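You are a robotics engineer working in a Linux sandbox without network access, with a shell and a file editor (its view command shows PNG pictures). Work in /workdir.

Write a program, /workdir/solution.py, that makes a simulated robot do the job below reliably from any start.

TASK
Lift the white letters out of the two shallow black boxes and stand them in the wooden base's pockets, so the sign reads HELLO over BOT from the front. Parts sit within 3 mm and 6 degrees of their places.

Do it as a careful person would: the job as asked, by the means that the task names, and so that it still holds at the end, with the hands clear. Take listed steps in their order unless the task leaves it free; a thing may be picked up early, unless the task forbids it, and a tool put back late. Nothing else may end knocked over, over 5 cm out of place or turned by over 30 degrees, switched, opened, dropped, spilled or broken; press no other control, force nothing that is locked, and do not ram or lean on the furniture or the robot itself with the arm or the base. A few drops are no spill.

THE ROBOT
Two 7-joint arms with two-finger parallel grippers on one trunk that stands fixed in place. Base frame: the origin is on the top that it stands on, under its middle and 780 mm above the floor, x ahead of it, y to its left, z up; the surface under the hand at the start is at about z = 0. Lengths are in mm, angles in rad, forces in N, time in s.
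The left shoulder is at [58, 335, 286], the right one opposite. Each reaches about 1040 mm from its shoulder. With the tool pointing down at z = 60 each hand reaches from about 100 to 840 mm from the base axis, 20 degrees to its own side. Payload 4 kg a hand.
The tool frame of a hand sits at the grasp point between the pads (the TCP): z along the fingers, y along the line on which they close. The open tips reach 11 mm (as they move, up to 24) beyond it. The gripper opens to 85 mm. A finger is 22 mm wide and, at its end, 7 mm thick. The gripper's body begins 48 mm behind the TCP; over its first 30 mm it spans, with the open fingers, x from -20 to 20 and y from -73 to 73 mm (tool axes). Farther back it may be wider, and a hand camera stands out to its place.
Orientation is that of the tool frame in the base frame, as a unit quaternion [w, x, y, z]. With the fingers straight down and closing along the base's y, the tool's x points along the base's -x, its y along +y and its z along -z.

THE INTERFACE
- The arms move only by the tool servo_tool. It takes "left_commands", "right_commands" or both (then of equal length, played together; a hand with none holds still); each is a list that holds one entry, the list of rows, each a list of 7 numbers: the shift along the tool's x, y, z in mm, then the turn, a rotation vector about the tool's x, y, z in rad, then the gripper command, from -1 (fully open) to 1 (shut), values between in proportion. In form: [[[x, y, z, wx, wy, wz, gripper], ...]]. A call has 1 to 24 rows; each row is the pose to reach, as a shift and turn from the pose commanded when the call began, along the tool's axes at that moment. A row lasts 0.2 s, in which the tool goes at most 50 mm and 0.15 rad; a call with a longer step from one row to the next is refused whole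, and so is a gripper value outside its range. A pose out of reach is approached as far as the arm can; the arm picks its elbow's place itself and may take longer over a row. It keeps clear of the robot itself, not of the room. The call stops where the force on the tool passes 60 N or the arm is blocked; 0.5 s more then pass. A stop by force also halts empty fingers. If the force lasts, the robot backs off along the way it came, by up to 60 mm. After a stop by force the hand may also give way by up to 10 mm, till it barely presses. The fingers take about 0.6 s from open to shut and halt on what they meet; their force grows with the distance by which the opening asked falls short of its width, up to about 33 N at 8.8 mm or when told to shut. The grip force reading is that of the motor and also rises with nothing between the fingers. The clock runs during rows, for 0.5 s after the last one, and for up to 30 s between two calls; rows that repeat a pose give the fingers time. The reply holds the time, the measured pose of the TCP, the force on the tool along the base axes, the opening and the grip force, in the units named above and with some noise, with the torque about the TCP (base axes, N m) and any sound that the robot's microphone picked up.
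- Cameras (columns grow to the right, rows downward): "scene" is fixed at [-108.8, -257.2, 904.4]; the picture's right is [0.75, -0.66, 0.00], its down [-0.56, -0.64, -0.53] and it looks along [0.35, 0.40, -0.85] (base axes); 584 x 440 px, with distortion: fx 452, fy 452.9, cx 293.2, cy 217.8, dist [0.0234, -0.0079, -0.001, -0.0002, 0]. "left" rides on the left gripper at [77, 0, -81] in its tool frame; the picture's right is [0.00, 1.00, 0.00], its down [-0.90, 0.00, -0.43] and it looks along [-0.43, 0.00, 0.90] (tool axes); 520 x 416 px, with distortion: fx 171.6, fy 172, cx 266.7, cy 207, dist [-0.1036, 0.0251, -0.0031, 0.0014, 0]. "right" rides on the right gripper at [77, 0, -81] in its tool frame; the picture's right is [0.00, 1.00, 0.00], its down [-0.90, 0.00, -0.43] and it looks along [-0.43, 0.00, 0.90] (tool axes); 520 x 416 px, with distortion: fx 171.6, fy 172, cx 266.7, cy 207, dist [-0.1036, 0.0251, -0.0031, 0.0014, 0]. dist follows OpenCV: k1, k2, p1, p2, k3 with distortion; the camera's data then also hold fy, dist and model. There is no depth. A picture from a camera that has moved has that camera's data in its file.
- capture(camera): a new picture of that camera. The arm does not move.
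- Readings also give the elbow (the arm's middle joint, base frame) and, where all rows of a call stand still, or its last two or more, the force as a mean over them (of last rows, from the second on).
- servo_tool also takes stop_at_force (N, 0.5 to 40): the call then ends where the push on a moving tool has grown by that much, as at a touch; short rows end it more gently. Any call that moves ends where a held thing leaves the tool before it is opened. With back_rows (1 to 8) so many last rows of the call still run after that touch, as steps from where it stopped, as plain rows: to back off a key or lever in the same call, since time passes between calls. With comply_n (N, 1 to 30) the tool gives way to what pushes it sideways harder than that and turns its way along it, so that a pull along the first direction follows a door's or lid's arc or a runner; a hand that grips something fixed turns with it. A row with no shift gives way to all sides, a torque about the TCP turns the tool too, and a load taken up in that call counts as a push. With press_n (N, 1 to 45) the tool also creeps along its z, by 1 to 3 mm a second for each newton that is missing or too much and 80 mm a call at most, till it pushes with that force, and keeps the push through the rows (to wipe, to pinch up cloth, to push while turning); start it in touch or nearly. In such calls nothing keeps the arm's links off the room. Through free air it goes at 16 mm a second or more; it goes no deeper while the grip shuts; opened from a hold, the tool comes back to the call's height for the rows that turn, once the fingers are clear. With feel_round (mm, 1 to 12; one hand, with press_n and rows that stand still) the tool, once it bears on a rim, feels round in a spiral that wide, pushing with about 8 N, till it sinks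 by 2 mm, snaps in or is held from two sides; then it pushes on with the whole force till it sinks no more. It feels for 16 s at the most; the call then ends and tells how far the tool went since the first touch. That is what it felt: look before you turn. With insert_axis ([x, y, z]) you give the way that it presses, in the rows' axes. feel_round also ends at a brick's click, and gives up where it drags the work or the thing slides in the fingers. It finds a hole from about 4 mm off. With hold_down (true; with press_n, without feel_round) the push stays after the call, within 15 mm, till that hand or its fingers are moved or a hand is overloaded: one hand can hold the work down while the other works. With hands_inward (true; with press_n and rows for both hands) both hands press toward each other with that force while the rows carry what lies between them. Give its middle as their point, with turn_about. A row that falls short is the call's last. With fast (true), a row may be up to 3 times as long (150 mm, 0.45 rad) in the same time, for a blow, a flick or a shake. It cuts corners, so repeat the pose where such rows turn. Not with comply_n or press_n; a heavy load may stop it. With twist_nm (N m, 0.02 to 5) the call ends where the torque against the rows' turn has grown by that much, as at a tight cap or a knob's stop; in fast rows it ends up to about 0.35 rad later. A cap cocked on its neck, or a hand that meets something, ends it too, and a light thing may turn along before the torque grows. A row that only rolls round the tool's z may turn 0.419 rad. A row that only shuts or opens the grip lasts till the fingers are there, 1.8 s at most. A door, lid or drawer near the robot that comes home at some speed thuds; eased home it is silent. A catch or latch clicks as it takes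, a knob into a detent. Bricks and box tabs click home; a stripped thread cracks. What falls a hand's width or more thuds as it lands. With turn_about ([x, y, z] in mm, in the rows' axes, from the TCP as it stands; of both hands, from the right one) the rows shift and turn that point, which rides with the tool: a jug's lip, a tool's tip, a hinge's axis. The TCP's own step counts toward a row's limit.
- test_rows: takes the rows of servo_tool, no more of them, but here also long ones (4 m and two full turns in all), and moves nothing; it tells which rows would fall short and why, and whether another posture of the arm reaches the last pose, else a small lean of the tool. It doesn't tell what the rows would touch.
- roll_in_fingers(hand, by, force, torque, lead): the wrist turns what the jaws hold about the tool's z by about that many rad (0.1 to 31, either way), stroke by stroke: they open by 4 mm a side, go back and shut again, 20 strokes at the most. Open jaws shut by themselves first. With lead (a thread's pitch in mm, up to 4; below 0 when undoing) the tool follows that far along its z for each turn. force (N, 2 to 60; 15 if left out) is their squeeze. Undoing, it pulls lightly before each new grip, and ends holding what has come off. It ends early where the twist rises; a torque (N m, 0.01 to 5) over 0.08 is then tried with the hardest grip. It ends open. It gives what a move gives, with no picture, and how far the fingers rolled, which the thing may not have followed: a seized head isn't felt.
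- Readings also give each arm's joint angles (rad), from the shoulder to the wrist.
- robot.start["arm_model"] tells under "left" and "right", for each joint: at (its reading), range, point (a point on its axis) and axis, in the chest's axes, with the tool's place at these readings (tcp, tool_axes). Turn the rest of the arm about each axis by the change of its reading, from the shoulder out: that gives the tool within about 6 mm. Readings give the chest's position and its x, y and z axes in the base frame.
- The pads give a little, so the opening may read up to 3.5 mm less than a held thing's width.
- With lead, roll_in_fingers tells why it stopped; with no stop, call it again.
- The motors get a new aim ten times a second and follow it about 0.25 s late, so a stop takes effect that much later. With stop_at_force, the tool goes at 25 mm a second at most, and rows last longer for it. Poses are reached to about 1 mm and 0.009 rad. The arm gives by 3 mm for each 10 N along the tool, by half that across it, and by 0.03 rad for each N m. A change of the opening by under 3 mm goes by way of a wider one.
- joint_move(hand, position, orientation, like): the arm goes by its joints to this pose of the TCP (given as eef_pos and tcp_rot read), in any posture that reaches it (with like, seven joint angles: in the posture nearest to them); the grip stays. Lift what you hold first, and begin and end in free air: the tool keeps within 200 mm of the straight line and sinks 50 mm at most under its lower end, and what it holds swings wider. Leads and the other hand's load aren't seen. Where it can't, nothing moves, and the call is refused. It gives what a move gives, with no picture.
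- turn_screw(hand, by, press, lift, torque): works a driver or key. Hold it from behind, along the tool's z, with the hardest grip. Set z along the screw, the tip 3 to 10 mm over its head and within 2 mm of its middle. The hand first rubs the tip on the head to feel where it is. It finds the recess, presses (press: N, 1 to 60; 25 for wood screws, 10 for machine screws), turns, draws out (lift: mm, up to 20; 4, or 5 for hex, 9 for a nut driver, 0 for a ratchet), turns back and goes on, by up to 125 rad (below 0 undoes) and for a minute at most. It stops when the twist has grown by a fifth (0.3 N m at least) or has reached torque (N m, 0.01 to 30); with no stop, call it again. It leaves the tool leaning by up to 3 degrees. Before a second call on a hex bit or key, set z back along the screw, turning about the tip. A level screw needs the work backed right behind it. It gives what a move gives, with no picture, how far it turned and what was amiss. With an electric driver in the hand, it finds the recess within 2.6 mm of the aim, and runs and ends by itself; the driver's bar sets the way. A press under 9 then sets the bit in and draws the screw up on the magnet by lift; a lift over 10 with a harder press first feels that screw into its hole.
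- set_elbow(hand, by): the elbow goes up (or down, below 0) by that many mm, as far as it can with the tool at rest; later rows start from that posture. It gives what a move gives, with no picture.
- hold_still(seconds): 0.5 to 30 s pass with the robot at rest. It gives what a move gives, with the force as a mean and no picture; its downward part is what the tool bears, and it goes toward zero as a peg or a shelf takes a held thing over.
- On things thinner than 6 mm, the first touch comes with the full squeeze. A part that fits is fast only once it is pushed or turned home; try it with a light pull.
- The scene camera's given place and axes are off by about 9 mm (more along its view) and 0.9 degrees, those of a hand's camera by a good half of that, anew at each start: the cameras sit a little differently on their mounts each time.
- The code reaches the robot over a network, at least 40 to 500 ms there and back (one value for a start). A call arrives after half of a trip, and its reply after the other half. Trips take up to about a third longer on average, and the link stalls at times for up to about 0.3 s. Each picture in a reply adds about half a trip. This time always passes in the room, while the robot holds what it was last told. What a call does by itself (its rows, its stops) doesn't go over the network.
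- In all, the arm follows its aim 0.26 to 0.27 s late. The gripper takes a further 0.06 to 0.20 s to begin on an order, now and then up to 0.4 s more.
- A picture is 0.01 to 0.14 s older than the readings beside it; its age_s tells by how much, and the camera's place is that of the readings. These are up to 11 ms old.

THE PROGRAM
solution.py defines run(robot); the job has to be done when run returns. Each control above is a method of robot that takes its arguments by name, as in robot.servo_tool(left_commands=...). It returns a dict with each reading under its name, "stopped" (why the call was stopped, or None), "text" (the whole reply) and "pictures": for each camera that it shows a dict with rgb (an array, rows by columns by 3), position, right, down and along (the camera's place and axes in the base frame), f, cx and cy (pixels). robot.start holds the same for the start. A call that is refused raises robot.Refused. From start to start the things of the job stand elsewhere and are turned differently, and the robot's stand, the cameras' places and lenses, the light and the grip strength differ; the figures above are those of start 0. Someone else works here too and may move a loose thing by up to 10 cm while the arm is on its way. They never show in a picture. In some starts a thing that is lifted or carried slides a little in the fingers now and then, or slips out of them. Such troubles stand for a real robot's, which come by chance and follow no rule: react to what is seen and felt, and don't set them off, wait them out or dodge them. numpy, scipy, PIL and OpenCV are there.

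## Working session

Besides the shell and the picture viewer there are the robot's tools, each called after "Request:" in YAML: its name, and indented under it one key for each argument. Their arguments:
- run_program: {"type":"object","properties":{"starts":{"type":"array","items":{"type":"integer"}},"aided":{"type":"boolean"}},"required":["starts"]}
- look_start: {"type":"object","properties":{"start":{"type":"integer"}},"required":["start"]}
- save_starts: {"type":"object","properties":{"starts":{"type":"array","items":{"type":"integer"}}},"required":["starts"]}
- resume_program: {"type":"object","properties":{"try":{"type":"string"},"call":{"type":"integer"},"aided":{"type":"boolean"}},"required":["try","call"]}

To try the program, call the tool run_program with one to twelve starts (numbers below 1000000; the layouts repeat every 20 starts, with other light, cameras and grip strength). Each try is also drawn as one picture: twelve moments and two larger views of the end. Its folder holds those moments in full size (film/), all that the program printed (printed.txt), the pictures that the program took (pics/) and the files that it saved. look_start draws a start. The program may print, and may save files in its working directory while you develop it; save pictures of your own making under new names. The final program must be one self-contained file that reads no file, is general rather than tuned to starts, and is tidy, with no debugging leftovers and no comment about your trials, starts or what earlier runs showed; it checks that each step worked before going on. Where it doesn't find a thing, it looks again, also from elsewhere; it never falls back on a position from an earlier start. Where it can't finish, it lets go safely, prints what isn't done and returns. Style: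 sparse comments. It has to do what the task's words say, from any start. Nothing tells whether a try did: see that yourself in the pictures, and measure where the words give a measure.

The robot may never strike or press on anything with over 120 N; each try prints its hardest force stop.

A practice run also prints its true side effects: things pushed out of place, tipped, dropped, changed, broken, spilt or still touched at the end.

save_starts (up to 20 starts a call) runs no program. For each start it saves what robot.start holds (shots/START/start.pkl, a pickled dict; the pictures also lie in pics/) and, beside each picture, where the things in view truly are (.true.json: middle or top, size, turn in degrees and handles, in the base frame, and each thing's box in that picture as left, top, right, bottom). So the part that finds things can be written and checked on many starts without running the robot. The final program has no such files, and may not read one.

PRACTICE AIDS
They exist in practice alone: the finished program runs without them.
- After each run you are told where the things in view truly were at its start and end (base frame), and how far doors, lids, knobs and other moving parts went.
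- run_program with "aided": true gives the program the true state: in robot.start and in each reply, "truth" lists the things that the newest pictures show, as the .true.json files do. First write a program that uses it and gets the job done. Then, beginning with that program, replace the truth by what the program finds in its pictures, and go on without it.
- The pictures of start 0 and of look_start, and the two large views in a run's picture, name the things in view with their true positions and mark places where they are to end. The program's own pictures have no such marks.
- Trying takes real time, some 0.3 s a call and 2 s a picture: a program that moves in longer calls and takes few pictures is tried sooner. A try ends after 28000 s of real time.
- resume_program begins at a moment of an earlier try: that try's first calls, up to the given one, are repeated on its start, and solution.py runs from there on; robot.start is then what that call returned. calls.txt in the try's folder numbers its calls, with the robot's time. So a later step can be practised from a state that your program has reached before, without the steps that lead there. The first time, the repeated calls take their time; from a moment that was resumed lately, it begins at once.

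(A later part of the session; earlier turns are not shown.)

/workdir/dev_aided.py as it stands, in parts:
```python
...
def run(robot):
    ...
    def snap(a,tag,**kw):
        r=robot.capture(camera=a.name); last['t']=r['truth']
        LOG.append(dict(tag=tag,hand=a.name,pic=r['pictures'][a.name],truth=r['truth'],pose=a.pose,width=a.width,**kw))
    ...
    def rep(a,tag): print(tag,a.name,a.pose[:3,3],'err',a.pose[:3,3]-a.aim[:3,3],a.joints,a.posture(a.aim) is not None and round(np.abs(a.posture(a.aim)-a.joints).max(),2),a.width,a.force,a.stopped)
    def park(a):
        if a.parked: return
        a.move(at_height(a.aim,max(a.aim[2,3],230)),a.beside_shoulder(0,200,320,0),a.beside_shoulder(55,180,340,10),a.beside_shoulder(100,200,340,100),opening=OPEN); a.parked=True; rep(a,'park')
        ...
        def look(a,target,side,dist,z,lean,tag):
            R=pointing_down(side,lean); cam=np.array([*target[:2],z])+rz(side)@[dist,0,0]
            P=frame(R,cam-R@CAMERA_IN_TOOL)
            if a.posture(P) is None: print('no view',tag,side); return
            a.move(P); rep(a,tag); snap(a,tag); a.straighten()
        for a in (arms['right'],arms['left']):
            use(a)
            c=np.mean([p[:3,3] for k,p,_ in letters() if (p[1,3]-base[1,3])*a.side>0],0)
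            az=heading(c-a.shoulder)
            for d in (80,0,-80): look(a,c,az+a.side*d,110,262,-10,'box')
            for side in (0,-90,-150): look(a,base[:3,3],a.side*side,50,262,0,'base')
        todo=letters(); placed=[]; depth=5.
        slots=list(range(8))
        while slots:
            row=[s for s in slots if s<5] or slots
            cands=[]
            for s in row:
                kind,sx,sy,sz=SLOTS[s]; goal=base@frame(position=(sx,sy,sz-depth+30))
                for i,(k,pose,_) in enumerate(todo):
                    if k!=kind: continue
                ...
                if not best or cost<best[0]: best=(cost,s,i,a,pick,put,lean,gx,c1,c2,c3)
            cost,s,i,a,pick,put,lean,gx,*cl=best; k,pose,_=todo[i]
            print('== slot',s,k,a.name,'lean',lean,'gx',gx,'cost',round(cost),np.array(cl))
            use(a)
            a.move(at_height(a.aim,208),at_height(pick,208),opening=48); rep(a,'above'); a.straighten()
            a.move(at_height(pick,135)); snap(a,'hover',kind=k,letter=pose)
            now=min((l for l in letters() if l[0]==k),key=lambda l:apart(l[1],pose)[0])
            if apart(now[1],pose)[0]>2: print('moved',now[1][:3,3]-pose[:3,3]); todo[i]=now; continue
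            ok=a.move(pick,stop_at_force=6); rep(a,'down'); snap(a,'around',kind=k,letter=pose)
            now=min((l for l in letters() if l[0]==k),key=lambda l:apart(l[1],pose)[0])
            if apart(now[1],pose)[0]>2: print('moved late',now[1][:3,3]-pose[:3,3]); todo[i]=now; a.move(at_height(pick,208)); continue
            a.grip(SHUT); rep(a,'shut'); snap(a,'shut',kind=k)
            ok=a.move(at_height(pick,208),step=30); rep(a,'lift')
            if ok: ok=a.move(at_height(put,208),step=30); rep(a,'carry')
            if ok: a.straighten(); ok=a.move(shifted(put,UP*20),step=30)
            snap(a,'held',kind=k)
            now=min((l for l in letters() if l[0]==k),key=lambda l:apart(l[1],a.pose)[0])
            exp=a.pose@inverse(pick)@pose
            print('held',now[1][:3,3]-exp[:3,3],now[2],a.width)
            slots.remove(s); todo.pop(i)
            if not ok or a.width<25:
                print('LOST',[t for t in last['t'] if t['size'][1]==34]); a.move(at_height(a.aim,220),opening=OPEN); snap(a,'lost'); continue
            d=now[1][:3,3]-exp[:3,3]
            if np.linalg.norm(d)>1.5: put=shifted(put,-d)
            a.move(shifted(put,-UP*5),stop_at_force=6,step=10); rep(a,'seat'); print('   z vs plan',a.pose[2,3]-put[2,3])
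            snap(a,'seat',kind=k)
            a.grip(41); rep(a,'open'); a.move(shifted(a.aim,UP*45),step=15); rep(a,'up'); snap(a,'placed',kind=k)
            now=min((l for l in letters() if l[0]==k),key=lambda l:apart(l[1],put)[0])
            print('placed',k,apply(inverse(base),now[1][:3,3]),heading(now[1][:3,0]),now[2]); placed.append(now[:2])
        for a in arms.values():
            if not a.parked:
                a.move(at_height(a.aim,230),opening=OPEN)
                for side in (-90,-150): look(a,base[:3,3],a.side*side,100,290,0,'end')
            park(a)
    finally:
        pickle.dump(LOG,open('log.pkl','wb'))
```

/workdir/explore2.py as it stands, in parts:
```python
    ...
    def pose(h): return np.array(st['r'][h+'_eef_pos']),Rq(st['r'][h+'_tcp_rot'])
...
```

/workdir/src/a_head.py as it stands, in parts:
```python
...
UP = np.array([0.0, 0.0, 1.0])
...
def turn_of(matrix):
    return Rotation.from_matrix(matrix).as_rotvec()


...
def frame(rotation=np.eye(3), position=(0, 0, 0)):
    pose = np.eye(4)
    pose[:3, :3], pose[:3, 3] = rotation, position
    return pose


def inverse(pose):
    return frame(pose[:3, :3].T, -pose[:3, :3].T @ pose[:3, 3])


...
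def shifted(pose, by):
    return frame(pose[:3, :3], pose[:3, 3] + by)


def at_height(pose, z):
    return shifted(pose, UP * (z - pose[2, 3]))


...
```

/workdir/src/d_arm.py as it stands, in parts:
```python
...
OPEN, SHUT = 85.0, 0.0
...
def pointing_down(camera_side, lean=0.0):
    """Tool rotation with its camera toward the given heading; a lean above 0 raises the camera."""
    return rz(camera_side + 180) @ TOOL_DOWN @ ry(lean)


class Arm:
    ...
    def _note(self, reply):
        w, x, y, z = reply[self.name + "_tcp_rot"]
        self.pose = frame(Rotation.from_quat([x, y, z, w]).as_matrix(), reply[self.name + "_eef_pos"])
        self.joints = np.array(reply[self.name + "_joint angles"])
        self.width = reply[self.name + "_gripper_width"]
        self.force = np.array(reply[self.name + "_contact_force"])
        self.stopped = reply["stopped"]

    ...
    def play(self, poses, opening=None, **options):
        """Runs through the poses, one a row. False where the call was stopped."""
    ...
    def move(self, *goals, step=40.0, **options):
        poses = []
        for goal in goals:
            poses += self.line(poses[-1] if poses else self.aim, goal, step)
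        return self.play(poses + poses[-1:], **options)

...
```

View /workdir/v/a.png

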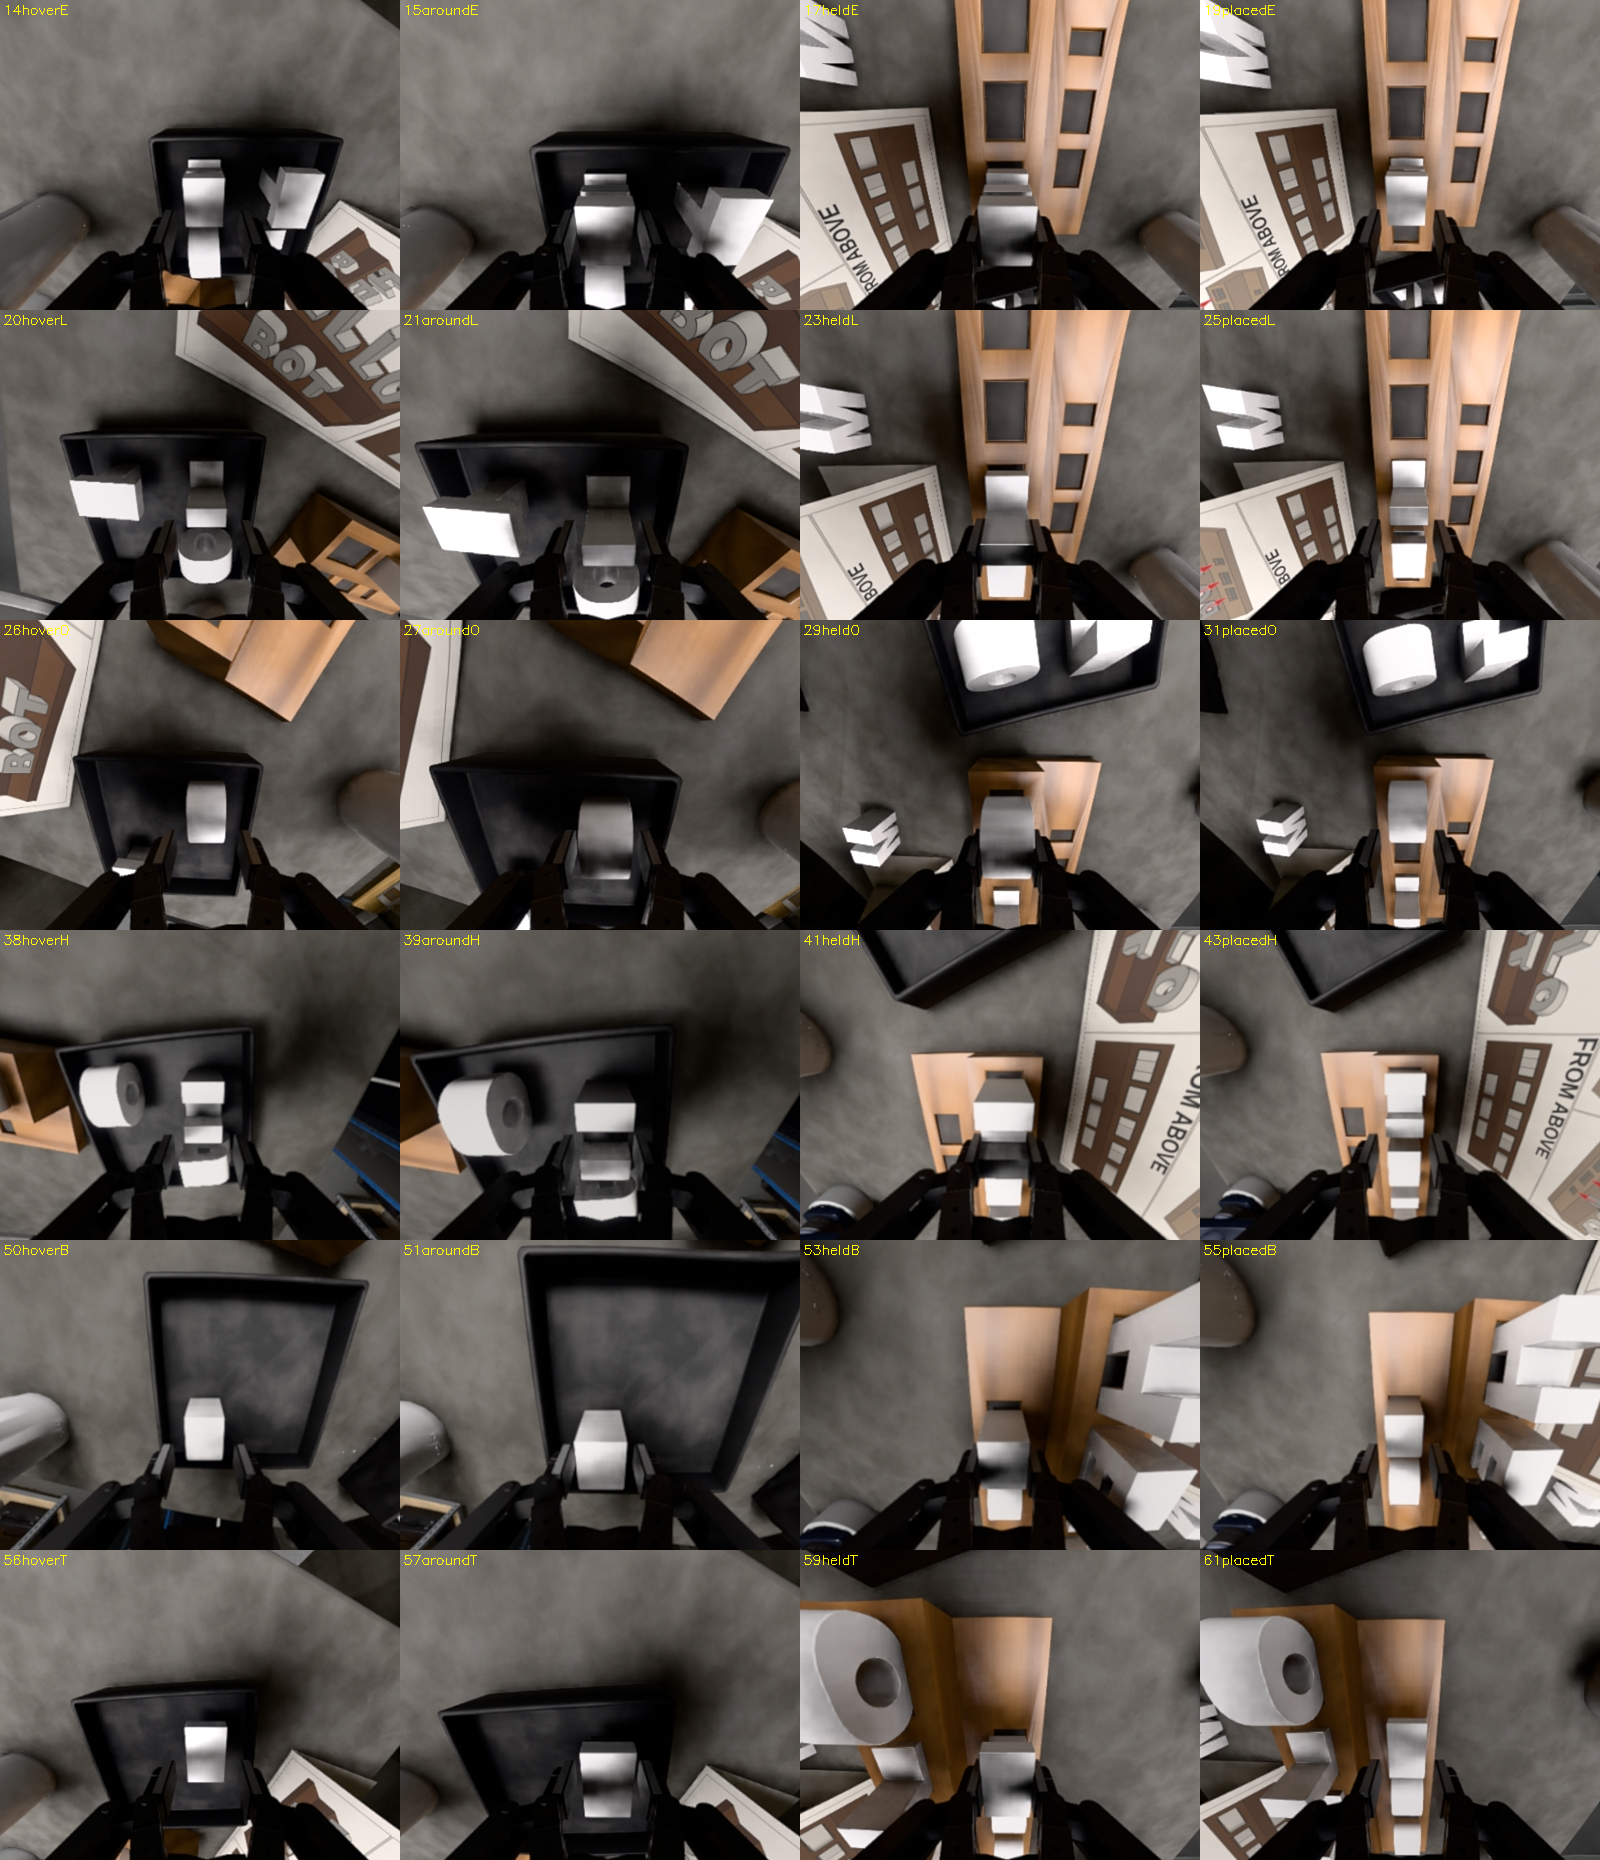

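```bash
cd /workdir && cut -c1-210 runs/005_start7/printed.txt | sed -n 1,140p; head -c 1500 runs/005_start7/calls.txt
```

```text
high True left [259.9 230.3 340.1] err [-0.1  0.3  0.1] [ 0.44 -0.21 -0.02  1.93 -0.    1.42 -0.45] 0.03 85.0 [-0.8 -0.2 -0.3] None
high True right [ 260.3 -229.9  340.3] err [0.3 0.1 0.3] [ 0.45 -0.21 -0.01  1.93  0.    1.42 -0.45] 0.02 85.3 [-0.8 -0.4  0.5] None
park left [ 24.3 525.9 341. ] err [-0.97 -1.06  1.  ] [-0.43 -0.52  0.73  1.99  0.33  1.55 -0.66] 1.32 85.0 [ 0.7  0.  -0.7] None
box right [ 344.1 -211.4  195.1] err [ 1.87 -0.51 -0.5 ] [ 0.3   0.19  0.08  2.06 -0.21  0.97 -1.02] 0.08 85.3 [ 1.  -0.4 -1.3] None
box right [ 348.5 -185.6  195.5] err [ 0.27  0.15 -0.1 ] [ 0.33  0.31 -0.17  1.9   0.05  1.11 -0.05] 0.17 85.3 [-0.5  0.4  0.1] None
box right [ 323.2 -174.8  196.1] err [-1.31  0.68  0.5 ] [ 0.32  0.22 -0.45  2.05  0.3   0.99  0.92] 0.45 85.3 [-0.8 -0.5  0.4] None
base right [287.9 128.3 181.1] err [-0.1 -0.8  0.1] [ 1.05  0.59 -0.09  1.46  0.06  1.09 -1.15] 0.09 85.3 [-0.3 -0.6  0.3] None
base right [315.  101.8 181.9] err [ 0.  -0.3  0.9] [ 0.75  0.62 -0.48  1.49  0.31  1.11  0.28] 0.48 85.3 [ 0.4 -0.6 -0.2] None
base right [338.3 115.6 180.8] err [-0.08  0.   -0.2 ] [ 0.83  0.64 -0.31  1.41  0.21  1.12  1.44] 0.31 85.3 [-0.2  0.4 -0.4] None
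park right [  27.2 -526.1  340.4] err [1.93 0.86 0.4 ] [-0.46 -0.5   0.72  1.99  0.32  1.54 -0.65] 1.29 85.3 [ 0.4 -0.9 -0.2] None
unpark left [257.8 330.8 318.5] err [-2.2  0.8 -1.5] [ 0.35 -0.28  0.25  2.05  0.07  1.37 -0.12] 0.35 85.0 [-0.2  0.5  0.5] None
box left [291.8 502.6 197. ] err [ 0.86 -0.17  1.4 ] [-0.21  0.17  0.7   2.13 -0.3   0.99 -0.89] 0.7 85.0 [-1.  -0.1 -0.5] None
box left [315.3 494.6 196.4] err [-0.34 -0.56  0.8 ] [-0.73  0.27 -0.19  1.96  0.05  1.09 -0.06] 0.19 85.0 [-1.  -0.2 -0.4] None
box left [311.7 470.1 196. ] err [-0.73  0.59  0.4 ] [-0.71  0.18 -0.43  2.1   0.28  0.98  0.94] 0.43 85.0 [ 0.2  1.  -0.2] None
base left [289.6 130.6 178.5] err [ 1.6  1.5 -2.5] [ 0.5   0.18 -0.24  2.13  0.07  0.83 -0.78] 0.24 85.0 [0.3 0.7 0. ] None
base left [314.9 156.3 181.2] err [-0.1  0.2  0.2] [ 0.19  0.21 -0.47  2.11  0.13  0.84  0.83] 0.47 85.0 [ 0.3 -0.1 -0.4] None
base left [339.  143.5 181.1] err [0.62 0.9  0.1 ] [ 0.42  0.24 -0.2   2.04  0.06  0.86  1.97] 0.2 85.0 [ 0.7 -0.2 -0.3] None
== slot 1 E left lean 0 gx -6 cost 6 [22.11 28.02 99.07]
above left [246.3 503.4 208.3] err [-0.14  1.88  0.3 ] [-0.32 -0.01  0.45  2.22 -0.    0.93 -1.22] 0.44 48.4 [ 0.2 -0.5  0.5] None
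down left [246.8 502.6  90.4] err [ 0.36  1.08 -1.6 ] [-0.45  0.31  0.38  2.43 -0.28  0.44 -0.92] 0.38 48.4 [0.  0.1 0.4] None
shut left [247.2 502.5  90.7] err [ 0.76  0.98 -1.3 ] [-0.45  0.31  0.38  2.43 -0.28  0.44 -0.93] 0.38 34.0 [-0.1 -0.6  0.7] None
lift left [246.8 501.2 208.8] err [ 0.36 -0.32  0.8 ] [-0.28 -0.01  0.47  2.22  0.    0.93 -1.24] 0.47 34.0 [ 0.  -0.8  0.8] None
carry left [355.3 202.5 209.6] err [-0.2 -1.1  1.6] [ 0.34  0.16 -0.07  2.03  0.01  0.95  1.15] 0.07 34.0 [ 0.3 -0.1 -0.8] None
held [0.64 1.36 1.31] 0 34.0
seat left [355.2 203.  125. ] err [0. 0. 0.] [ 0.35  0.32 -0.07  2.18  0.04  0.65  1.12] 0.07 34.0 [ 1.1 -0.3  1.4] stopped in row 5 (left hand): the force on the tool changed by as much as was asked; the comma
   z vs plan -2.6915654612038225
open left [355.2 203.1 125. ] err [0.  0.1 0. ] [ 0.35  0.32 -0.07  2.18  0.04  0.65  1.12] 0.07 41.4 [ 0.8  0.2 -0.2] None
up left [354.5 202.6 170.2] err [-0.7 -0.4  0.2] [ 0.34  0.23 -0.08  2.11  0.03  0.81  1.13] 0.08 41.4 [-0.4  0.5  0.2] None
placed E [-68.9  40.  100. ] -90.0 0
== slot 2 L left lean 0 gx -14 cost 6 [17.85 19.14 67.03]
above left [341.4 458.  207.1] err [ 0.09  1.92 -0.9 ] [-0.08  0.13  0.4   2.08 -0.07  0.94  0.07] 0.4 48.2 [ 0.3 -0.2 -0.4] None
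down left [340.6 456.8  90.1] err [-0.71  0.72 -1.9 ] [-0.18  0.39  0.31  2.27 -0.25  0.51  0.26] 0.31 48.2 [ 0.   0.  -0.2] None
shut left [340.9 456.8  90.6] err [-0.41  0.72 -1.4 ] [-0.18  0.39  0.31  2.27 -0.25  0.51  0.26] 0.31 33.9 [0.1 0.2 0.1] None
lift left [339.8 457.5 205.4] err [-1.51  1.42 -2.6 ] [-0.08  0.13  0.39  2.09 -0.07  0.93  0.07] 0.39 33.9 [0.9 0.6 1.1] None
carry left [355.7 142.9 208. ] err [ 0.2 -0.2  0. ] [ 0.45  0.22 -0.14  1.96  0.03  0.96  0.97] 0.14 33.9 [0.6 0.  0. ] None
held [0.54 0.03 2.44] 1 33.9
seat left [355.7 143.1 124.4] err [0. 0. 0.] [ 0.46  0.38 -0.13  2.09  0.08  0.68  0.93] 0.13 33.9 [-0.5  0.   0.6] stopped in row 5 (left hand): the force on the tool changed by as much as was asked; the comma
   z vs plan -2.160500229068248
open left [355.7 143.1 124.4] err [0. 0. 0.] [ 0.46  0.38 -0.13  2.09  0.08  0.68  0.93] 0.13 40.9 [-0.5 -0.3  0.4] None
up left [357.2 143.8 170.4] err [1.5 0.7 1. ] [ 0.44  0.29 -0.15  2.02  0.06  0.84  0.96] 0.15 40.9 [-0.3  0.2 -0.3] None
placed L [  0.1  41.  100. ] -90.0 0
== slot 4 O left lean 0 gx 0 cost 9 [48.67 28.02 99.07]
above left [280.7 426.8 209.2] err [ 1.7 -1.2  1.2] [-0.11 -0.04  0.29  2.24  0.01  0.93  1.5 ] 0.31 47.6 [-0.3  0.   0. ] None
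down left [278.2 427.5  92.2] err [-0.8 -0.5  0.2] [-0.21  0.28  0.26  2.46 -0.17  0.41  1.71] 0.26 47.6 [ 0.5  0.  -0.3] None
shut left [278.4 427.5  92.7] err [-0.6 -0.5  0.7] [-0.21  0.28  0.26  2.46 -0.17  0.41  1.71] 0.26 33.9 [-0.5  0.2 -0.5] None
lift left [277.9 426.1 207.8] err [-1.1 -1.9 -0.2] [-0.12 -0.04  0.29  2.25  0.02  0.93  1.5 ] 0.3 33.9 [ 0.   0.4 -0.1] None
carry left [355.2  -8.8 206.6] err [-0.3 -0.9 -1.4] [ 0.68  0.44 -0.25  1.64  0.12  1.07  0.61] 0.25 33.9 [-0.6 -0.2  0.3] None
held [ 0.06 -0.04 -0.6 ] 0 33.9
seat left [355.7  -9.1 126.5] err [0. 0. 0.] [ 0.69  0.56 -0.23  1.76  0.16  0.84  0.57] 0.23 33.9 [0.  0.4 0.2] stopped in row 5 (left hand): the force on the tool changed by as much as was asked; the commande
   z vs plan -2.5
open left [355.7  -9.1 126.5] err [0. 0. 0.] [ 0.69  0.56 -0.23  1.76  0.16  0.84  0.57] 0.23 41.0 [-0.6  0.   0.9] None
up left [355.9  -9.5 171.7] err [ 0.2 -0.4  0.2] [ 0.68  0.49 -0.25  1.7   0.14  0.97  0.59] 0.25 41.0 [-0.7 -0.6 -0.7] None
placed O [138.1  41.  100. ] -90.0 0
== slot 3 L right lean 0 gx -14 cost 12 [13.02 28.02 99.07]
park left [ 24.2 527.6 337.9] err [-1.07  0.64 -2.1 ] [-0.55 -0.46  0.7   2.    0.29  1.51 -0.56] 1.19 85.4 [-1.  -0.6 -0.8] None
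unpark right [ 260.4 -329.   321.7] err [0.4 1.  1.7] [ 0.32 -0.28  0.23  2.03  0.06  1.38 -0.11] 0.32 85.3 [-0.4  0.   0.1] None
above right [ 283.8 -147.8  210.3] err [2.71 0.51 2.3 ] [ 0.65  0.08 -0.04  2.12  0.01  0.94  1.09] 0.04 47.8 [-0.2  0.1 -0.1] None
down right [ 284.8 -148.    92.5] err [3.71 0.31 0.5 ] [0.69 0.35 0.01 2.31 0.01 0.48 1.09] 0.01 47.8 [-0.4  0.8  0. ] None
shut right [ 284.9 -147.9   93. ] err [3.81 0.41 1.  ] [0.68 0.35 0.   2.31 0.   0.48 1.09] 0.01 34.6 [ 0.8 -1.2  2.2] None
lift right [ 283.7 -147.4  209.2] err [2.61 0.91 1.2 ] [ 0.67  0.09 -0.02  2.12  0.01  0.94  1.09] 0.02 34.6 [-0.2 -0.3 -0.4] None
carry right [359.1  74.2 208.6] err [ 3.6 -0.4  0.6] [ 0.93  0.54 -0.01  1.46  0.01  1.14  0.63] 0.01 34.6 [-0.5 -0.1  0. ] None
held [-0.33 -0.14 -1.08] 1 34.6
seat right [358.4  74.8 135. ] err [0. 0. 0.] [ 0.92  0.62 -0.02  1.57  0.02  0.95  0.62] 0.02 34.6 [-0.5 -1.   1.4] stopped in row 5 (right hand): the force on the tool changed by as much as was asked; the com
   z vs plan 6.0
open right [358.4  74.8 135. ] err [0. 0. 0.] [ 0.92  0.62 -0.02  1.57  0.02  0.95  0.62] 0.02 40.9 [ 0.6  0.3 -0.7] None
up right [359.1  73.7 178.8] err [ 0.7 -1.1 -1.2] [ 0.92  0.57 -0.03  1.51  0.02  1.06  0.62] 0.03 40.9 [-0.3  0.7 -0.2] None
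placed L [ 68.1  41.  100. ] -89.0 0
== slot 0 H right lean 0 gx -17 cost 10 [17.38 15.4  53.93]
above right [ 352.7 -232.5  206.8] err [ 0.49  0.16 -1.2 ] [ 0.62  0.13  0.34  2.09 -0.05  0.94 -0.09] 0.34 48.1 [0.7 0.1 0.2] None
down right [ 352.6 -231.9   90.2] err [ 0.39  0.76 -1.8 ] [ 0.56  0.39  0.31  2.27 -0.24  0.51  0.1 ] 0.31 48.1 [ 0.3 -0.9 -0.1] None
shut right [ 352.7 -231.8   90.4] err [ 0.49  0.86 -1.6 ] [ 0.56  0.39  0.31  2.27 -0.24  0.51  0.09] 0.31 34.0 [-0.2 -0.2 -0.2] None
lift right [ 351.3 -231.7  206.9] err [-0.91  0.96 -1.1 ] [ 0.66  0.13  0.38  2.09 -0.06  0.94 -0.09] 0.38 34.0 [ 0.1 -0.4 -0.5] None
carry right [355.8 248.5 208.7] err [ 0.3 -0.6  0.7] [ 1.08  0.93 -0.04  0.71  0.04  1.51  0.46] 0.04 34.0 [-0.8 -0.3 -1. ] None
held [-0.15  0.47  2.05] 0 34.0
seat right [356.  248.6 132. ] err [0. 0. 0.] [ 1.08  0.97 -0.05  0.86  0.04  1.31  0.45] 0.05 34.0 [-0.6  0.5  0.9] stopped in row 5 (right hand): the force on the tool changed by as much as was asked; the com
   z vs plan 5.047986299917383
open right [356.  248.7 132. ] err [0.  0.1 0. ] [ 1.08  0.97 -0.05  0.86  0.04  1.31  0.45] 0.05 41.7 [-0.5 -0.3  0.2] None
up right [355.7 249.3 176.2] err [-0.3  0.7 -0.8] [ 1.08  0.94 -0.05  0.78  0.04  1.42  0.45] 0.05 41.7 [-0.5 -0.1  0.4] None
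placed H [-138.9   41.   104. ] 89.0 8
== slot 6 O right lean 0 gx 0 cost 8 [41.17  7.5  44.03]
above right [ 362.5 -140.1  208.5] err [-0.5  1.9  0.5] [ 0.8   0.23  0.29  1.95 -0.08  0.97 -0.26] 0.3 48.0 [ 0.3  0.6 -0.3] None
down right [ 363.4 -142.4   92.7] err [ 0.4 -0.4 -2.3] [ 0.72  0.45  0.23  2.11 -0.18  0.59 -0.15] 0.23 48.0 [-0.7  0.4 -0.9] None
shut right [ 363.5 -142.2   92.9] err [ 0.5 -0.2 -2.1] [ 0.72  0.45  0.23  2.11 -0.18  0.59 -0.15] 0.23 33.9 [ 0.3 -0.3 -0.1] None
lift right [ 363.2 -143.6  207.5] err [ 0.2 -1.6 -0.5] [ 0.77  0.23  0.27  1.95 -0.07  0.97 -0.25] 0.27 33.9 [-0.1 -0.3 -0.1] None
carry right [271.3 127.9 205.8] err [-1.  -1.2 -2.2] [ 1.09  0.55 -0.08  1.46  0.04  1.14  0.4 ] 0.08 33.9 [-0.9  0.5 -0.2] None
held [-0.22 -0.36  1.9 ] 0 33.9
seat right [272.2 129.   72.8] err [0. 0. 0.] [ 1.08  0.73 -0.08  1.61  0.07  0.8   0.38] 0.08 33.9 [0.6 0.3 0.7] stopped in row 5 (right hand): the force on the tool changed by as much as was asked; the comman
   z vs plan -2.800580169409457
open right [272.2 129.1  72.8] err [0.  0.1 0. ] [ 1.08  0.73 -0.08  1.61  0.07  0.8   0.38] 0.08 41.1 [ 0.8 -0.5  0.3] None
up right [272.4 128.4 117. ] err [ 0.2 -0.6 -0.8] [ 1.08  0.66 -0.09  1.58  0.06  0.91  0.39] 0.09 41.1 [0.5 0.2 0. ] None
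placed O [  1.1 -43.   46. ] 90.0 0
== slot 5 B right lean 0 gx -2 cost 12 [ 99.     7.27 136.1 ]
above right [ 305.1 -243.2  208.1] err [ 0.62 -0.13  0.1 ] [0.37 0.02 0.03 2.19 0.   0.93 1.49] 0.03 48.0 [ 0.   0.7 -0.1] None
down right [ 305.8 -241.3   96. ] err [1.32 1.77 1.  ] [ 0.41  0.3   0.07  2.39 -0.04  0.46  1.54] 0.08 48.0 [-1.   0.  -0.5] None
shut right [ 305.9 -241.3   96.1] err [1.42 1.77 1.1 ] [ 0.41  0.3   0.07  2.39 -0.04  0.46  1.54] 0.08 34.2 [ 0.4  0.1 -0.5] None
lift right [ 304.8 -242.2  210.3] err [0.32 0.87 2.3 ] [0.41 0.02 0.07 2.19 0.   0.94 1.49] 0.07 34.2 [0.  0.6 0.4] None
carry right [272.2 199.1 206.4] err [-0.1 -0.5 -1.6] [ 1.13  0.7  -0.11  1.17  0.08  1.27  0.33] 0.11 34.2 [-0.2 -0.7  0.3] None
held [ 0.11 -1.7  -1.1 ] 0 34.2
seat right [271.9 200.5  76.1] err [-0.29 -0.8   2.5 ] [ 1.14  0.85 -0.09  1.34  0.08  0.96  0.33] 0.09 34.2 [ 0.2 -0.6  3.4] None
   z vs plan -2.5001240369630153
open right [272.  200.7  73.9] err [-0.19 -0.6   0.3 ] [ 1.14  0.85 -0.09  1.34  0.08  0.96  0.33] 0.09 41.1 [ 0.4 -0.1 -0.4] None
up right [272.8 199.4 118.2] err [ 0.61 -1.9  -0.4 ] [ 1.14  0.79 -0.09  1.3   0.08  1.05  0.33] 0.09 41.1 [ 0.1  0.2 -0.1] None
placed B [-67.9 -43.   46. ] -90.0 0
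== slot 7 T left lean 0 gx 0 cost 20 [ 99.     7.42 122.96]
park right [  25.5 -526.8  341. ] err [0.23 0.16 1.  ] [-0.22 -0.62  0.76  1.99  0.41  1.62 -0.84] 1.53 84.8 [ 1.  -0.7 -0.6] None
unpark left [258.5 330.3 318.6] err [-1.5  0.3 -1.4] [ 0.2  -0.27  0.14  2.04  0.04  1.37 -0.07] 0.2 85.4 [0.7 0.1 0.3] None
above left [316.5 540.5 206.1] err [-1.5  0.5 -1.9] [-0.22  0.19  0.56  2.03 -0.12  0.95 -1.1 ] 0.56 48.5 [-0.1 -0.5 -0.6] None
down left [318.  540.3  96.2] err [0.  0.3 1.2] [-0.67  0.41  0.02  2.18 -0.01  0.56 -1.24] 0.02 48.5 [0.7 0.3 0.5] None
shut left [318.  540.3  96.2] err [0.  0.3 1.2] [-0.67  0.41  0.02  2.18 -0.01  0.56 -1.24] 0.02 34.0 [ 0.3 -0.5 -0.3] None
lift left [318.9 540.5 208.8] err [0.9 0.5 0.8] [-0.65  0.18  0.04  2.   -0.01  0.96 -1.25] 0.04 34.0 [-0.3 -0.3 -1.2] None
carry left [271.8  61.  208.1] err [-0.5  0.4  0.1] [ 0.19  0.33 -0.9   1.96  0.3   1.    0.34] 0.9 34.0 [-0.4 -0.2 -0.9] None
held [-0.24 -0.04 -1.3 ] 0 34.0
seat left [272.6  61.   76.4] err [0. 0. 0.] [ 0.87  0.47 -0.04  2.16  0.04  0.51  0.63] 0.04 34.0 [-0.5 -0.7  1.8] stopped in row 5 (left hand): the force on the tool changed by as much as was asked; the comma
   z vs plan -1.0999999999999943
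open left [272.6  60.9  76.3] err [ 0.  -0.1 -0.1] [ 0.87  0.47 -0.04  2.16  0.04  0.51  0.63] 0.04 40.7 [ 0.3  0.2 -0.3] None
up left [272.5  61.9 120.9] err [-0.1  0.9 -0.5] [ 0.85  0.37 -0.06  2.12  0.04  0.66  0.64] 0.06 40.7 [0.5 0.8 0.8] None
placed T [ 68.1 -42.   46. ] 90.0 0
end left [315.1 106.  207.7] err [ 0.1 -0.1 -1.3] [ 0.69  0.2  -0.03  1.99  0.01  0.96  0.85] 0.03 85.0 [0.8 0.1 0.1] None
end left [295.  116.8 209.3] err [-0.08 -0.8   0.3 ] [ 0.56  0.15 -0.2   2.05  0.04  0.94  1.84] 0.2 85.0 [ 0.3 -0.5  0.1] None
park left [ 25.2 525.5 338.6] err [-0.07 -1.46 -1.4 ] [-0.64 -0.44  0.67  2.    0.26  1.5  -0.5 ] 1.1 85.0 [1.2 0.2 0.1] None
1 1.1 s servo_tool
2 2.8 s servo_tool
3 12.7 s joint_move
4 12.9 s capture
5 22.4 s joint_move
6 22.6 s capture
7 27.4 s servo_tool
8 29.5 s servo_tool
9 32.5 s servo_tool
10 32.7 s capture
11 36.3 s servo_tool
12 36.5 s capture
13 40.2 s servo_tool
14 40.4 s capture
15 45.2 s servo_tool
16 45.4 s capture
17 49.5 s servo_tool
18 49.7 s capture
19 51.8 s joint_move
20 54.7 s servo_tool
21 54.9 s capture
22 59.9 s servo_tool
23 64.7 s servo_tool
24 67.0 s servo_tool
25 71.8 s servo_tool
26 72.9 s servo_tool
27 77.6 s servo_tool
28 78.6 s servo_tool
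29 78.8 s capture
30 81.6 s joint_move
31 85.1 s servo_tool
32 85.3 s capture
33 89.0 s servo_tool
34 89.2 s capture
35 92.4 s servo_tool
36 92.6 s capture
37 96.7 s servo_tool
38 96.9 s capture
39 99.0 s joint_move
40 102.0 s servo_tool
41 102.1 s capture
42 107.2 s servo_tool
43 112.0 s servo_tool
44 113.5 s servo_tool
45 115.0 s servo_tool
46 115.2 s capture
47 118.0 s servo_tool
48 118.2 s capture
49 120.0 s servo_tool
50 120.3 s capture
51 122.3 s servo_tool
52 127.0 s servo_tool
53 130.4 s servo_tool
54 131.9 s servo_tool
55 132.1 s capture
56 134.4 s servo_tool
57 134.6 s capture
58 136.4 s servo_tool
59 138.1 s servo_tool
60 138.3 s capture
61 143.5 s servo_tool
62 144.4 s servo_tool
63 145.9 s servo_tool
64 146.1 s capture
65 148.9 s servo_tool
66 149.1 s capture
67 150.7 s servo_tool
68 150.9 s capture
69 152.9 s servo_tool
70 157.5 s servo_tool
71 159.0 s servo_tool
72 159.2 s capture
73 161.3 s servo_tool
74 161.6 s captu
```

```bash
cd /workdir && grep capture runs/005_start7/calls.txt | awk '{print NR-1, $0}' | sed -n '15,20p;39,44p'; cat > dev_ins.py <<'E'

np.set_printoptions(precision=2,suppress=True,linewidth=200)
def run(robot):
    print(robot.start.keys())
    r=robot.hold_still(seconds=.5)
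    import pickle
    st=dict(pickle.load(open('/workdir/shots/7/start.pkl','rb')))
    class R: pass
    fake=R(); fake.start={**st,**r}
    a=Arm(fake,'right'); a.robot=robot; a.opening=SHUT
    def truth():
        t=robot.capture(camera='right')['truth']
        return [(x['name'],x['centre'],x['yaw'],x['tilt']) for x in t if x['name'] in('letter h','stepped sign base')]
    print(truth(),a.pose)
    R0=pointing_down(90)
    def nudge(goal,step=10,**o):
        d=goal@inverse(a.pose)
        tgt=frame(d[:3,:3]@a.aim[:3,:3],a.aim[:3,3]+goal[:3,3]-a.pose[:3,3])
        a.move(tgt,step=step,**o)
        return a.pose[:3,3]-goal[:3,3],np.degrees(turn_of(a.pose[:3,:3]@goal[:3,:3].T))
    def raw(rows,**o):
        t0=time[0]
        r=robot.servo_tool(right_commands=[rows],**o); a._note(r); a.aim=a.pose; time[0]=r['time_s']
        return r
    time=[0]
    print(robot.hold_still(seconds=.5)['text'])
    for dx,dy,mode in [(0,0,'stop'),(0,-1,'stop'),(0,-2,'stop'),(0,-3,'stop'),(0,-4,'stop'),(0,1,'stop'),(1,-1.5,'stop'),(2,-1.5,'stop'),(-1,-1.5,'stop'),(-2,-1.5,'stop'),(0,1,'comply'),(2.5,-1.5,'comply'),(0,-5,'feel'),(3,1,'feel')]:
        g=frame(R0,[355.5+dx,249+dy,150])
        out=[nudge(at_height(g,z))[0] for z in (148,140,137)]
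        e=nudge(at_height(g,120),step=3,stop_at_force=6)
        print(dx,dy,mode,np.array(out).ravel(),'->',a.pose[:3,3],e[1],a.force,bool(a.stopped))
        if mode=='comply':
            r=raw([[0,0,0,0,0,0,1]]*8,press_n=10,comply_n=1); print(r['text'][:900]); print(a.pose[:3,3],truth())
        if mode=='feel':
            r=raw([[0,0,0,0,0,0,1]]*4,press_n=10,feel_round=4); print(r['text'][:900]); print(a.pose[:3,3],truth())
        if a.pose[2,3]>128 and mode=='stop':
            r=raw([[0,0,0,0,0,0,1]]*6,press_n=10); print('   press',a.pose[:3,3],a.force,r['right_torque'])
    print(truth())
E
cat src/a_head.py src/d_arm.py dev_ins.py > solution.py
```

```text
14 46 115.2 s capture
15 48 118.2 s capture
16 50 120.3 s capture
17 55 132.1 s capture
18 57 134.6 s capture
19 60 138.3 s capture
38 117 236.0 s capture
39 119 238.9 s capture
40 121 241.0 s capture
41 126 250.7 s capture
42 128 252.9 s capture
43 131 256.7 s capture
```

Request:
resume_program:
  try: "005_start7"
  call: 126
  aided: true

```text
start 7: the program ran to its end; ended at 374 s after 77 calls; force stops 0; side effects: sign hello is still touched; picture: runs/006_start7/film.png
truly, at the start (base frame, mm): letter h middle [369.0, -230.0, 66.0], turned 9.0 degrees; letter e middle [244.0, 507.0, 66.0], turned 114.0 degrees; letter l middle [284.0, -162.0, 66.0], turned -78.0 degrees; letter l middle [354.0, 462.0, 66.0], turned 25.0 degrees; letter o middle [279.0, 428.0, 66.0], turned -63.0 degrees; letter b middle [305.0, -245.0, 66.0], turned -75.0 degrees; letter o middle [363.0, -142.0, 66.0], turned 12.0 degrees; letter t middle [318.0, 540.0, 66.0], turned -69.0 degrees; shallow letter box middle [334.0, -194.0, 33.0], turned -76.0 degrees; letter r middle [641.0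, -154.0, 72.0], turned -101.0 degrees; letter a middle [640.0, -214.0, 72.0], turned -11.0 degrees; capital letter s middle [692.0, -168.0, 72.0], turned -105.0 degrees; letter w middle [659.0, -284.0, 72.0], turned -101.0 degrees; sign leaflet middle [550.0, 335.0, 133.0], turned -90.0 degrees; letter m middle [561.0, 62.0, 30.0], turned -98.0 degrees; stepped sign base middle [315.0, 130.0, 39.0], turned -90.0 degrees
truly, at the end (base frame, mm): letter h middle [356.0, 267.0, 100.0], turned 90.0 degrees; letter e middle [355.0, 198.0, 100.0], turned -90.0 degrees; letter l middle [356.0, 61.0, 100.0], turned -89.0 degrees; letter l middle [356.0, 129.0, 100.0], turned -90.0 degrees; letter o middle [356.0, -9.0, 100.0], turned -90.0 degrees; letter b middle [305.0, -245.0, 66.0], turned -75.0 degrees; letter o middle [363.0, -142.0, 66.0], turned 12.0 degrees; letter t middle [318.0, 540.0, 66.0], turned -69.0 degrees; stepped sign base middle [315.0, 130.0, 39.0], turned -90.0 degrees; sign leaflet middle [550.0, 335.0, 133.0], turned -90.0 degrees; shallow letter box middle [299.0, 484.0, 33.0], turned -66.0 degrees; letter m middle [561.0, 62.0, 30.0], turned -98.0 degrees
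.7 132.1] [('letter h', [358.0, 266.0, 108.0], 90.0, 0), ('stepped sign base', [315.0, 130.0, 39.0], -90.0, 0)]
0 -5 feel [-0.1 -1.3 -8.7 -1.1 -0.2  0.8  0.   0.3  1.2] -> [356.4 244.6 131.8] [-0.41  0.08  0.16] [0.9 0.4 1. ] True
time_s: 361.1
left_eef_pos: [24.3, 527.5, 338.0]
left_tcp_rot: [-0.001, 0.643, 0.766, 0.0]
left_contact_force: [0.0, 0.4, -0.3]
left_mean force: [-0.02, 0.1, 0.01]
left_torque: [-0.01, 0.03, 0.03]
left_gripper_width: 85.0
left_grasp_force: 0.1
left_joint angles: [-0.553, -0.463, 0.7, 1.997, 0.295, 1.511, -0.564]
left_elbow: [-98.4, 237.8, 666.1]
right_eef_pos: [357.2, 250.2, 124.1]
right_tcp_rot: [-0.005, 0.705, 0.709, 0.002]
right_contact_force: [-0.6, -1.0, 1.5]
right_mean force: [0.02, -0.22, 7.06]
right_torque: [-0.06, 0.02, 0.01]
right_gripper_width: 34.1
right_grasp_force: 41.8
right_joint angles: [1.056, 0.977, -0.096, 0.883, 0.075, 1.276, 0.445]
right_elbow: [234.3, -31.3, 523.6]
right joints allow a turn about the tool's z of: [3.84, -2.967]
the right tool went since the first touch: [0.6, 5.4, -7.9]
chest position: [-0.0, -0.0, 285.7]
chest axes: [[1.0, 0.0, 0.0], [0.0, 1.0, 0.
[357.2 250.2 124.1] [('letter h', [357.0, 267.0, 100.0], 90.0, 0), ('stepped sign base', [315.0, 130.0, 39.0], -90.0, 0)]
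3 1 feel [-1.8  0.5 -0.1  0.   0.  -0.3  0.3  0.1 -0.2] -> [359.9 250.3 132.1] [ 0.41 -0.24  0.16] [ 0.  -0.6  1.4] True
time_s: 373.7
left_eef_pos: [24.4, 527.5, 338.0]
left_tcp_rot: [-0.001, 0.643, 0.766, 0.0]
left_contact_force: [0.6, -0.2, 0.1]
left_mean force: [-0.01, 0.14, -0.03]
left_torque: [-0.02, -0.01, 0.0]
left_gripper_width: 85.0
left_grasp_force: 0.0
left_joint angles: [-0.553, -0.463, 0.7, 1.997, 0.293, 1.511, -0.564]
left_elbow: [-98.4, 237.8, 666.1]
right_eef_pos: [355.4, 250.0, 124.3]
right_tcp_rot: [-0.003, 0.706, 0.708, 0.003]
right_contact_force: [0.4, -0.2, 1.0]
right_mean force: [-0.22, 0.02, 6.66]
right_torque: [0.01, -0.03, -0.01]
right_gripper_width: 34.1
right_grasp_force: 42.3
right_joint angles: [1.059, 0.976, -0.099, 0.887, 0.082, 1.276, 0.435]
right_elbow: [236.4, -28.7, 520.1]
right joints allow a turn about the tool's z of: [3.84, -2.967]
the right tool went since the first touch: [-5.0, -0.9, -8.0]
chest position: [-0.0, -0.0, 285.7]
chest axes: [[1.0, 0.0, 0.0], [0.0, 1.0
[355.4 250.  124.3] [('letter h', [356.0, 267.0, 100.0], 90.0, 0), ('stepped sign base', [315.0, 130.0, 39.0], -90.0, 0)]
[('letter h', [356.0, 267.0, 100.0], 90.0, 0), ('stepped sign base', [315.0, 130.0, 39.0], -90.0, 0)]
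```

```bash
cd /workdir && grep -v -E '^(left_|chest|right_(joint|elbow|grasp|gripper|tcp)|right joints)' runs/006_start7/printed.txt | cut -c1-260
```

```text
dict_keys(['stopped', 'text', 'time_s', 'left_eef_pos', 'left_tcp_rot', 'left_contact_force', 'left_torque', 'left_gripper_width', 'left_grasp_force', 'left_joint angles', 'left_elbow', 'right_eef_pos', 'right_tcp_rot', 'right_contact_force', 'right_torque', '
[('letter h', [356.0, 266.0, 126.0], 89.0, 0), ('stepped sign base', [315.0, 130.0, 39.0], -90.0, 0)] [[  0.    1.   -0.  356. ]
 [  1.   -0.   -0.  248.8]
 [ -0.    0.   -1.  150. ]
 [  0.    0.    0.    1. ]]
time_s: 253.5
right_eef_pos: [356.0, 248.8, 150.1]
right_contact_force: [0.2, -0.8, -0.5]
right_mean force: [0.2, 0.08, -0.48]
right_torque: [-0.02, 0.02, -0.03]
0 0 stop [-0.1  0.7 -0.2 -0.2 -1.   0.1  0.   0.8 -1. ] -> [355.9 248.6 132.2] [ 0.    0.16 -0.16] [-0.4 -0.3  0.9] True
   press [355.5 250.5 124.1] [-1.6 -1.4  9.5] [-0.04, 0.03, 0.01]
0 -1 stop [-0.4 -1.7 -7.4 -0.1  0.   0.  -0.4  1.1 -0.8] -> [355.7 247.6 132.3] [ 0.16 -0.   -0.16] [-0.1 -0.1  0.4] True
   press [355.9 247.8 132.2] [-2.3 -1.1 10.9] [-0.22, 0.08, -0.04]
0 -2 stop [-1.5 -0.2 -8.6  1.2  0.  -0.5 -0.4  0.1  0.9] -> [356.3 247.1 132. ] [ 0.16 -0.   -0.16] [0.  0.2 1.1] True
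   press [356.1 247.3 131.9] [ 0.3 -2.1 10.5] [-0.22, 0.05, -0.05]
0 -3 stop [-0.3 -0.4 -8.2 -0.8  0.3 -0.2  0.  -0.3  0.2] -> [356.4 246.5 132.3] [-0.24  0.24  0.16] [-0.9 -0.6  1.2] True
   press [356.5 246.8 132.1] [-0.7 -2.2 10.6] [-0.19, 0.04, -0.03]
0 -4 stop [-0.3 -0.1 -7.7 -0.3 -0.1  0.   0.3  0.5  0.4] -> [355.3 245.3 132.1] [ 0.16 -0.32  0.16] [ 0.1 -0.4 -0.3] True
   press [355.6 245.1 132. ] [-1.  -0.1 10.8] [-0.14, 0.15, 0.0]
0 1 stop [-0.7 -0.5 -7.8  0.3  0.2  1.3  0.1 -1.1 -0.5] -> [356.9 250.5 124.2] [ 0.16 -0.    0.32] [-1.1  0.4  0.8] True
1 -1.5 stop [ 0.8 -0.9 -1.1 -0.5  0.6 -0.5 -0.1 -0.2  0.9] -> [356.5 248.3 132.2] [-0.41 -0.08 -0.16] [-0.5 -0.1  0.4] True
   press [356.7 248.4 132.2] [ 0.5 -1.   8.8] [-0.18, 0.0, 0.02]
2 -1.5 stop [-0.9  0.1 -7.8  0.4 -0.3  0.2  0.4 -0.2  1.2] -> [357.  247.6 132.3] [-0.   -0.16 -0.16] [-0.2 -0.7  0.2] True
   press [357.3 247.8 132.2] [-2.  -1.5  9.3] [-0.15, 0.17, 0.02]
-1 -1.5 stop [-0.7 -0.4 -8.7  0.3 -0.2  0.5  1.2  0.4  0.3] -> [354.6 247.6 132. ] [-0.16  0.16 -0.16] [ 0.1 -0.2  0.1] True
   press [355.7 248.6 132. ] [-1.9 -1.9 10.2] [-0.22, 0.02, -0.04]
-2 -1.5 stop [ 0.3 -1.1 -6.6 -0.2 -0.3 -1.   0.3  0.6  0.2] -> [352.6 248.  132.1] [ 0.32 -0.   -0.16] [ 0.5 -0.6  1.3] True
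   press [352.6 248.2 132.1] [ 0.7 -1.8  9.2] [-0.15, 0.1, 0.04]
0 1 comply [-1.  -0.4 -6.6  0.   0.5 -0.2  0.  -0.9  0. ] -> [356.  250.2 124.1] [ 0.32 -0.    0.16] [-0.3  0.5  0.4] True
time_s: 336.4
right_eef_pos: [356.2, 251.0, 124.0]
right_contact_force: [0.7, -1.2, 10.1]
right_mean force: [-0.3, -0.93, 8.34]
right_torque: [0.07, 0.06, -0.02]
[356.2 251.  124. ] [('letter h', [356.0, 268.0, 100.0], 90.0, 0), ('stepped sign base', [315.0, 130.0, 39.0], -90.0, 0)]
2.5 -1.5 comply [-1.3 -1.6 -7.5 -0.1 -0.6  0.2  1.3  0.2 -0.3] -> [358.  248.7 132.1] [-0.24  0.08  0.32] [ 0.  -0.3  0.2] True
time_s: 344.8
right_eef_pos: [358.2, 248.7, 132.1]
right_contact_force: [-1.4, 0.4, 10.2]
right_mean force: [-1.63, -0.41, 8.42]
right_torque: [-0.03, -0.02, 0.05]
[358.2 248.7 132.1] [('letter h', [358.0, 266.0, 108.0], 90.0, 0), ('stepped sign base', [315.0, 130.0, 39.0], -90.0, 0)]
0 -5 feel [-0.1 -1.3 -8.7 -1.1 -0.2  0.8  0.   0.3  1.2] -> [356.4 244.6 131.8] [-0.41  0.08  0.16] [0.9 0.4 1. ] True
time_s: 361.1
right_eef_pos: [357.2, 250.2, 124.1]
right_contact_force: [-0.6, -1.0, 1.5]
right_mean force: [0.02, -0.22, 7.06]
right_torque: [-0.06, 0.02, 0.01]
the right tool went since the first touch: [0.6, 5.4, -7.9]
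[357.2 250.2 124.1] [('letter h', [357.0, 267.0, 100.0], 90.0, 0), ('stepped sign base', [315.0, 130.0, 39.0], -90.0, 0)]
3 1 feel [-1.8  0.5 -0.1  0.   0.  -0.3  0.3  0.1 -0.2] -> [359.9 250.3 132.1] [ 0.41 -0.24  0.16] [ 0.  -0.6  1.4] True
time_s: 373.7
right_eef_pos: [355.4, 250.0, 124.3]
right_contact_force: [0.4, -0.2, 1.0]
right_mean force: [-0.22, 0.02, 6.66]
right_torque: [0.01, -0.03, -0.01]
the right tool went since the first touch: [-5.0, -0.9, -8.0]
[355.4 250.  124.3] [('letter h', [356.0, 267.0, 100.0], 90.0, 0), ('stepped sign base', [315.0, 130.0, 39.0], -90.0, 0)]
[('letter h', [356.0, 267.0, 100.0], 90.0, 0), ('stepped sign base', [315.0, 130.0, 39.0], -90.0, 0)]
```

```bash
cd /workdir && python3 - <<'E'
s=open('dev_aided.py').read()
s=s.replace("""    def park(a):""","""    def nudge(a,goal,step=10,**o):
        d=goal@inverse(a.pose)
        return a.move(frame(d[:3,:3]@a.aim[:3,:3],a.aim[:3,3]+goal[:3,3]-a.pose[:3,3]),step=step,**o)
    orig=robot.servo_tool
    class Rb:
        Refused=robot.Refused
        def __getattr__(s,n): return getattr(robot,n)
        def servo_tool(s,**k):
            r=orig(**k)
            extra=[l for l in r['text'].split('\\n') if not l.startswith(('left_','right_','chest','time','truth')) and 'joints allow' not in l and 'as much as was asked' not in l]
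            if extra: print('  TEXT',[e[:300] for e in extra],[k for k in r if 'sound' in k])
            return r
    for a in arms.values(): a.robot=Rb()
    def park(a):""")
s=s.replace("ok=a.move(pick,stop_at_force=6); rep(a,'down')","nudge(a,shifted(pick,UP*14),stop_at_force=6); ok=nudge(a,pick,stop_at_force=6); print('pick err',a.pose[:3,3]-pick[:3,3]); rep(a,'down')")
s=s.replace("a.move(at_height(a.aim,220),opening=OPEN); snap(a,'lost'); continue","""a.move(at_height(a.aim,220),opening=OPEN); snap(a,'lost')
                for side in (0,-90,90): look(a,a.pose[:3,3],a.side*side,60,300,-10,'lost')
                print('LOST',[t for t in last['t'] if 34 in t['size']]); continue""")
s=s.replace("""            if np.linalg.norm(d)>1.5: put=shifted(put,-d)
            a.move(shifted(put,-UP*5),stop_at_force=6,step=10); rep(a,'seat'); print('   z vs plan',a.pose[2,3]-put[2,3])
""","""            put=shifted(put,-d)
            nudge(a,shifted(put,UP*11)); nudge(a,shifted(put,-UP*4),stop_at_force=6,step=3); rep(a,'seat'); print('   vs plan',a.pose[:3,3]-put[:3,3])
            if a.pose[2,3]-put[2,3]>4:
                a.play([a.aim]*3,press_n=10,feel_round=4,insert_axis=(a.aim[:3,:3].T@-UP).tolist()); a.aim=a.pose; rep(a,'felt'); print('   vs plan',a.pose[:3,3]-put[:3,3])
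""")
s=s.replace("depth=5.","depth=8.")
open('dev_aided.py','w').write(s)
E
cat src/a_head.py src/d_arm.py dev_aided.py > solution.py; python3 -c "import solution"
```

```text
(no output)
```

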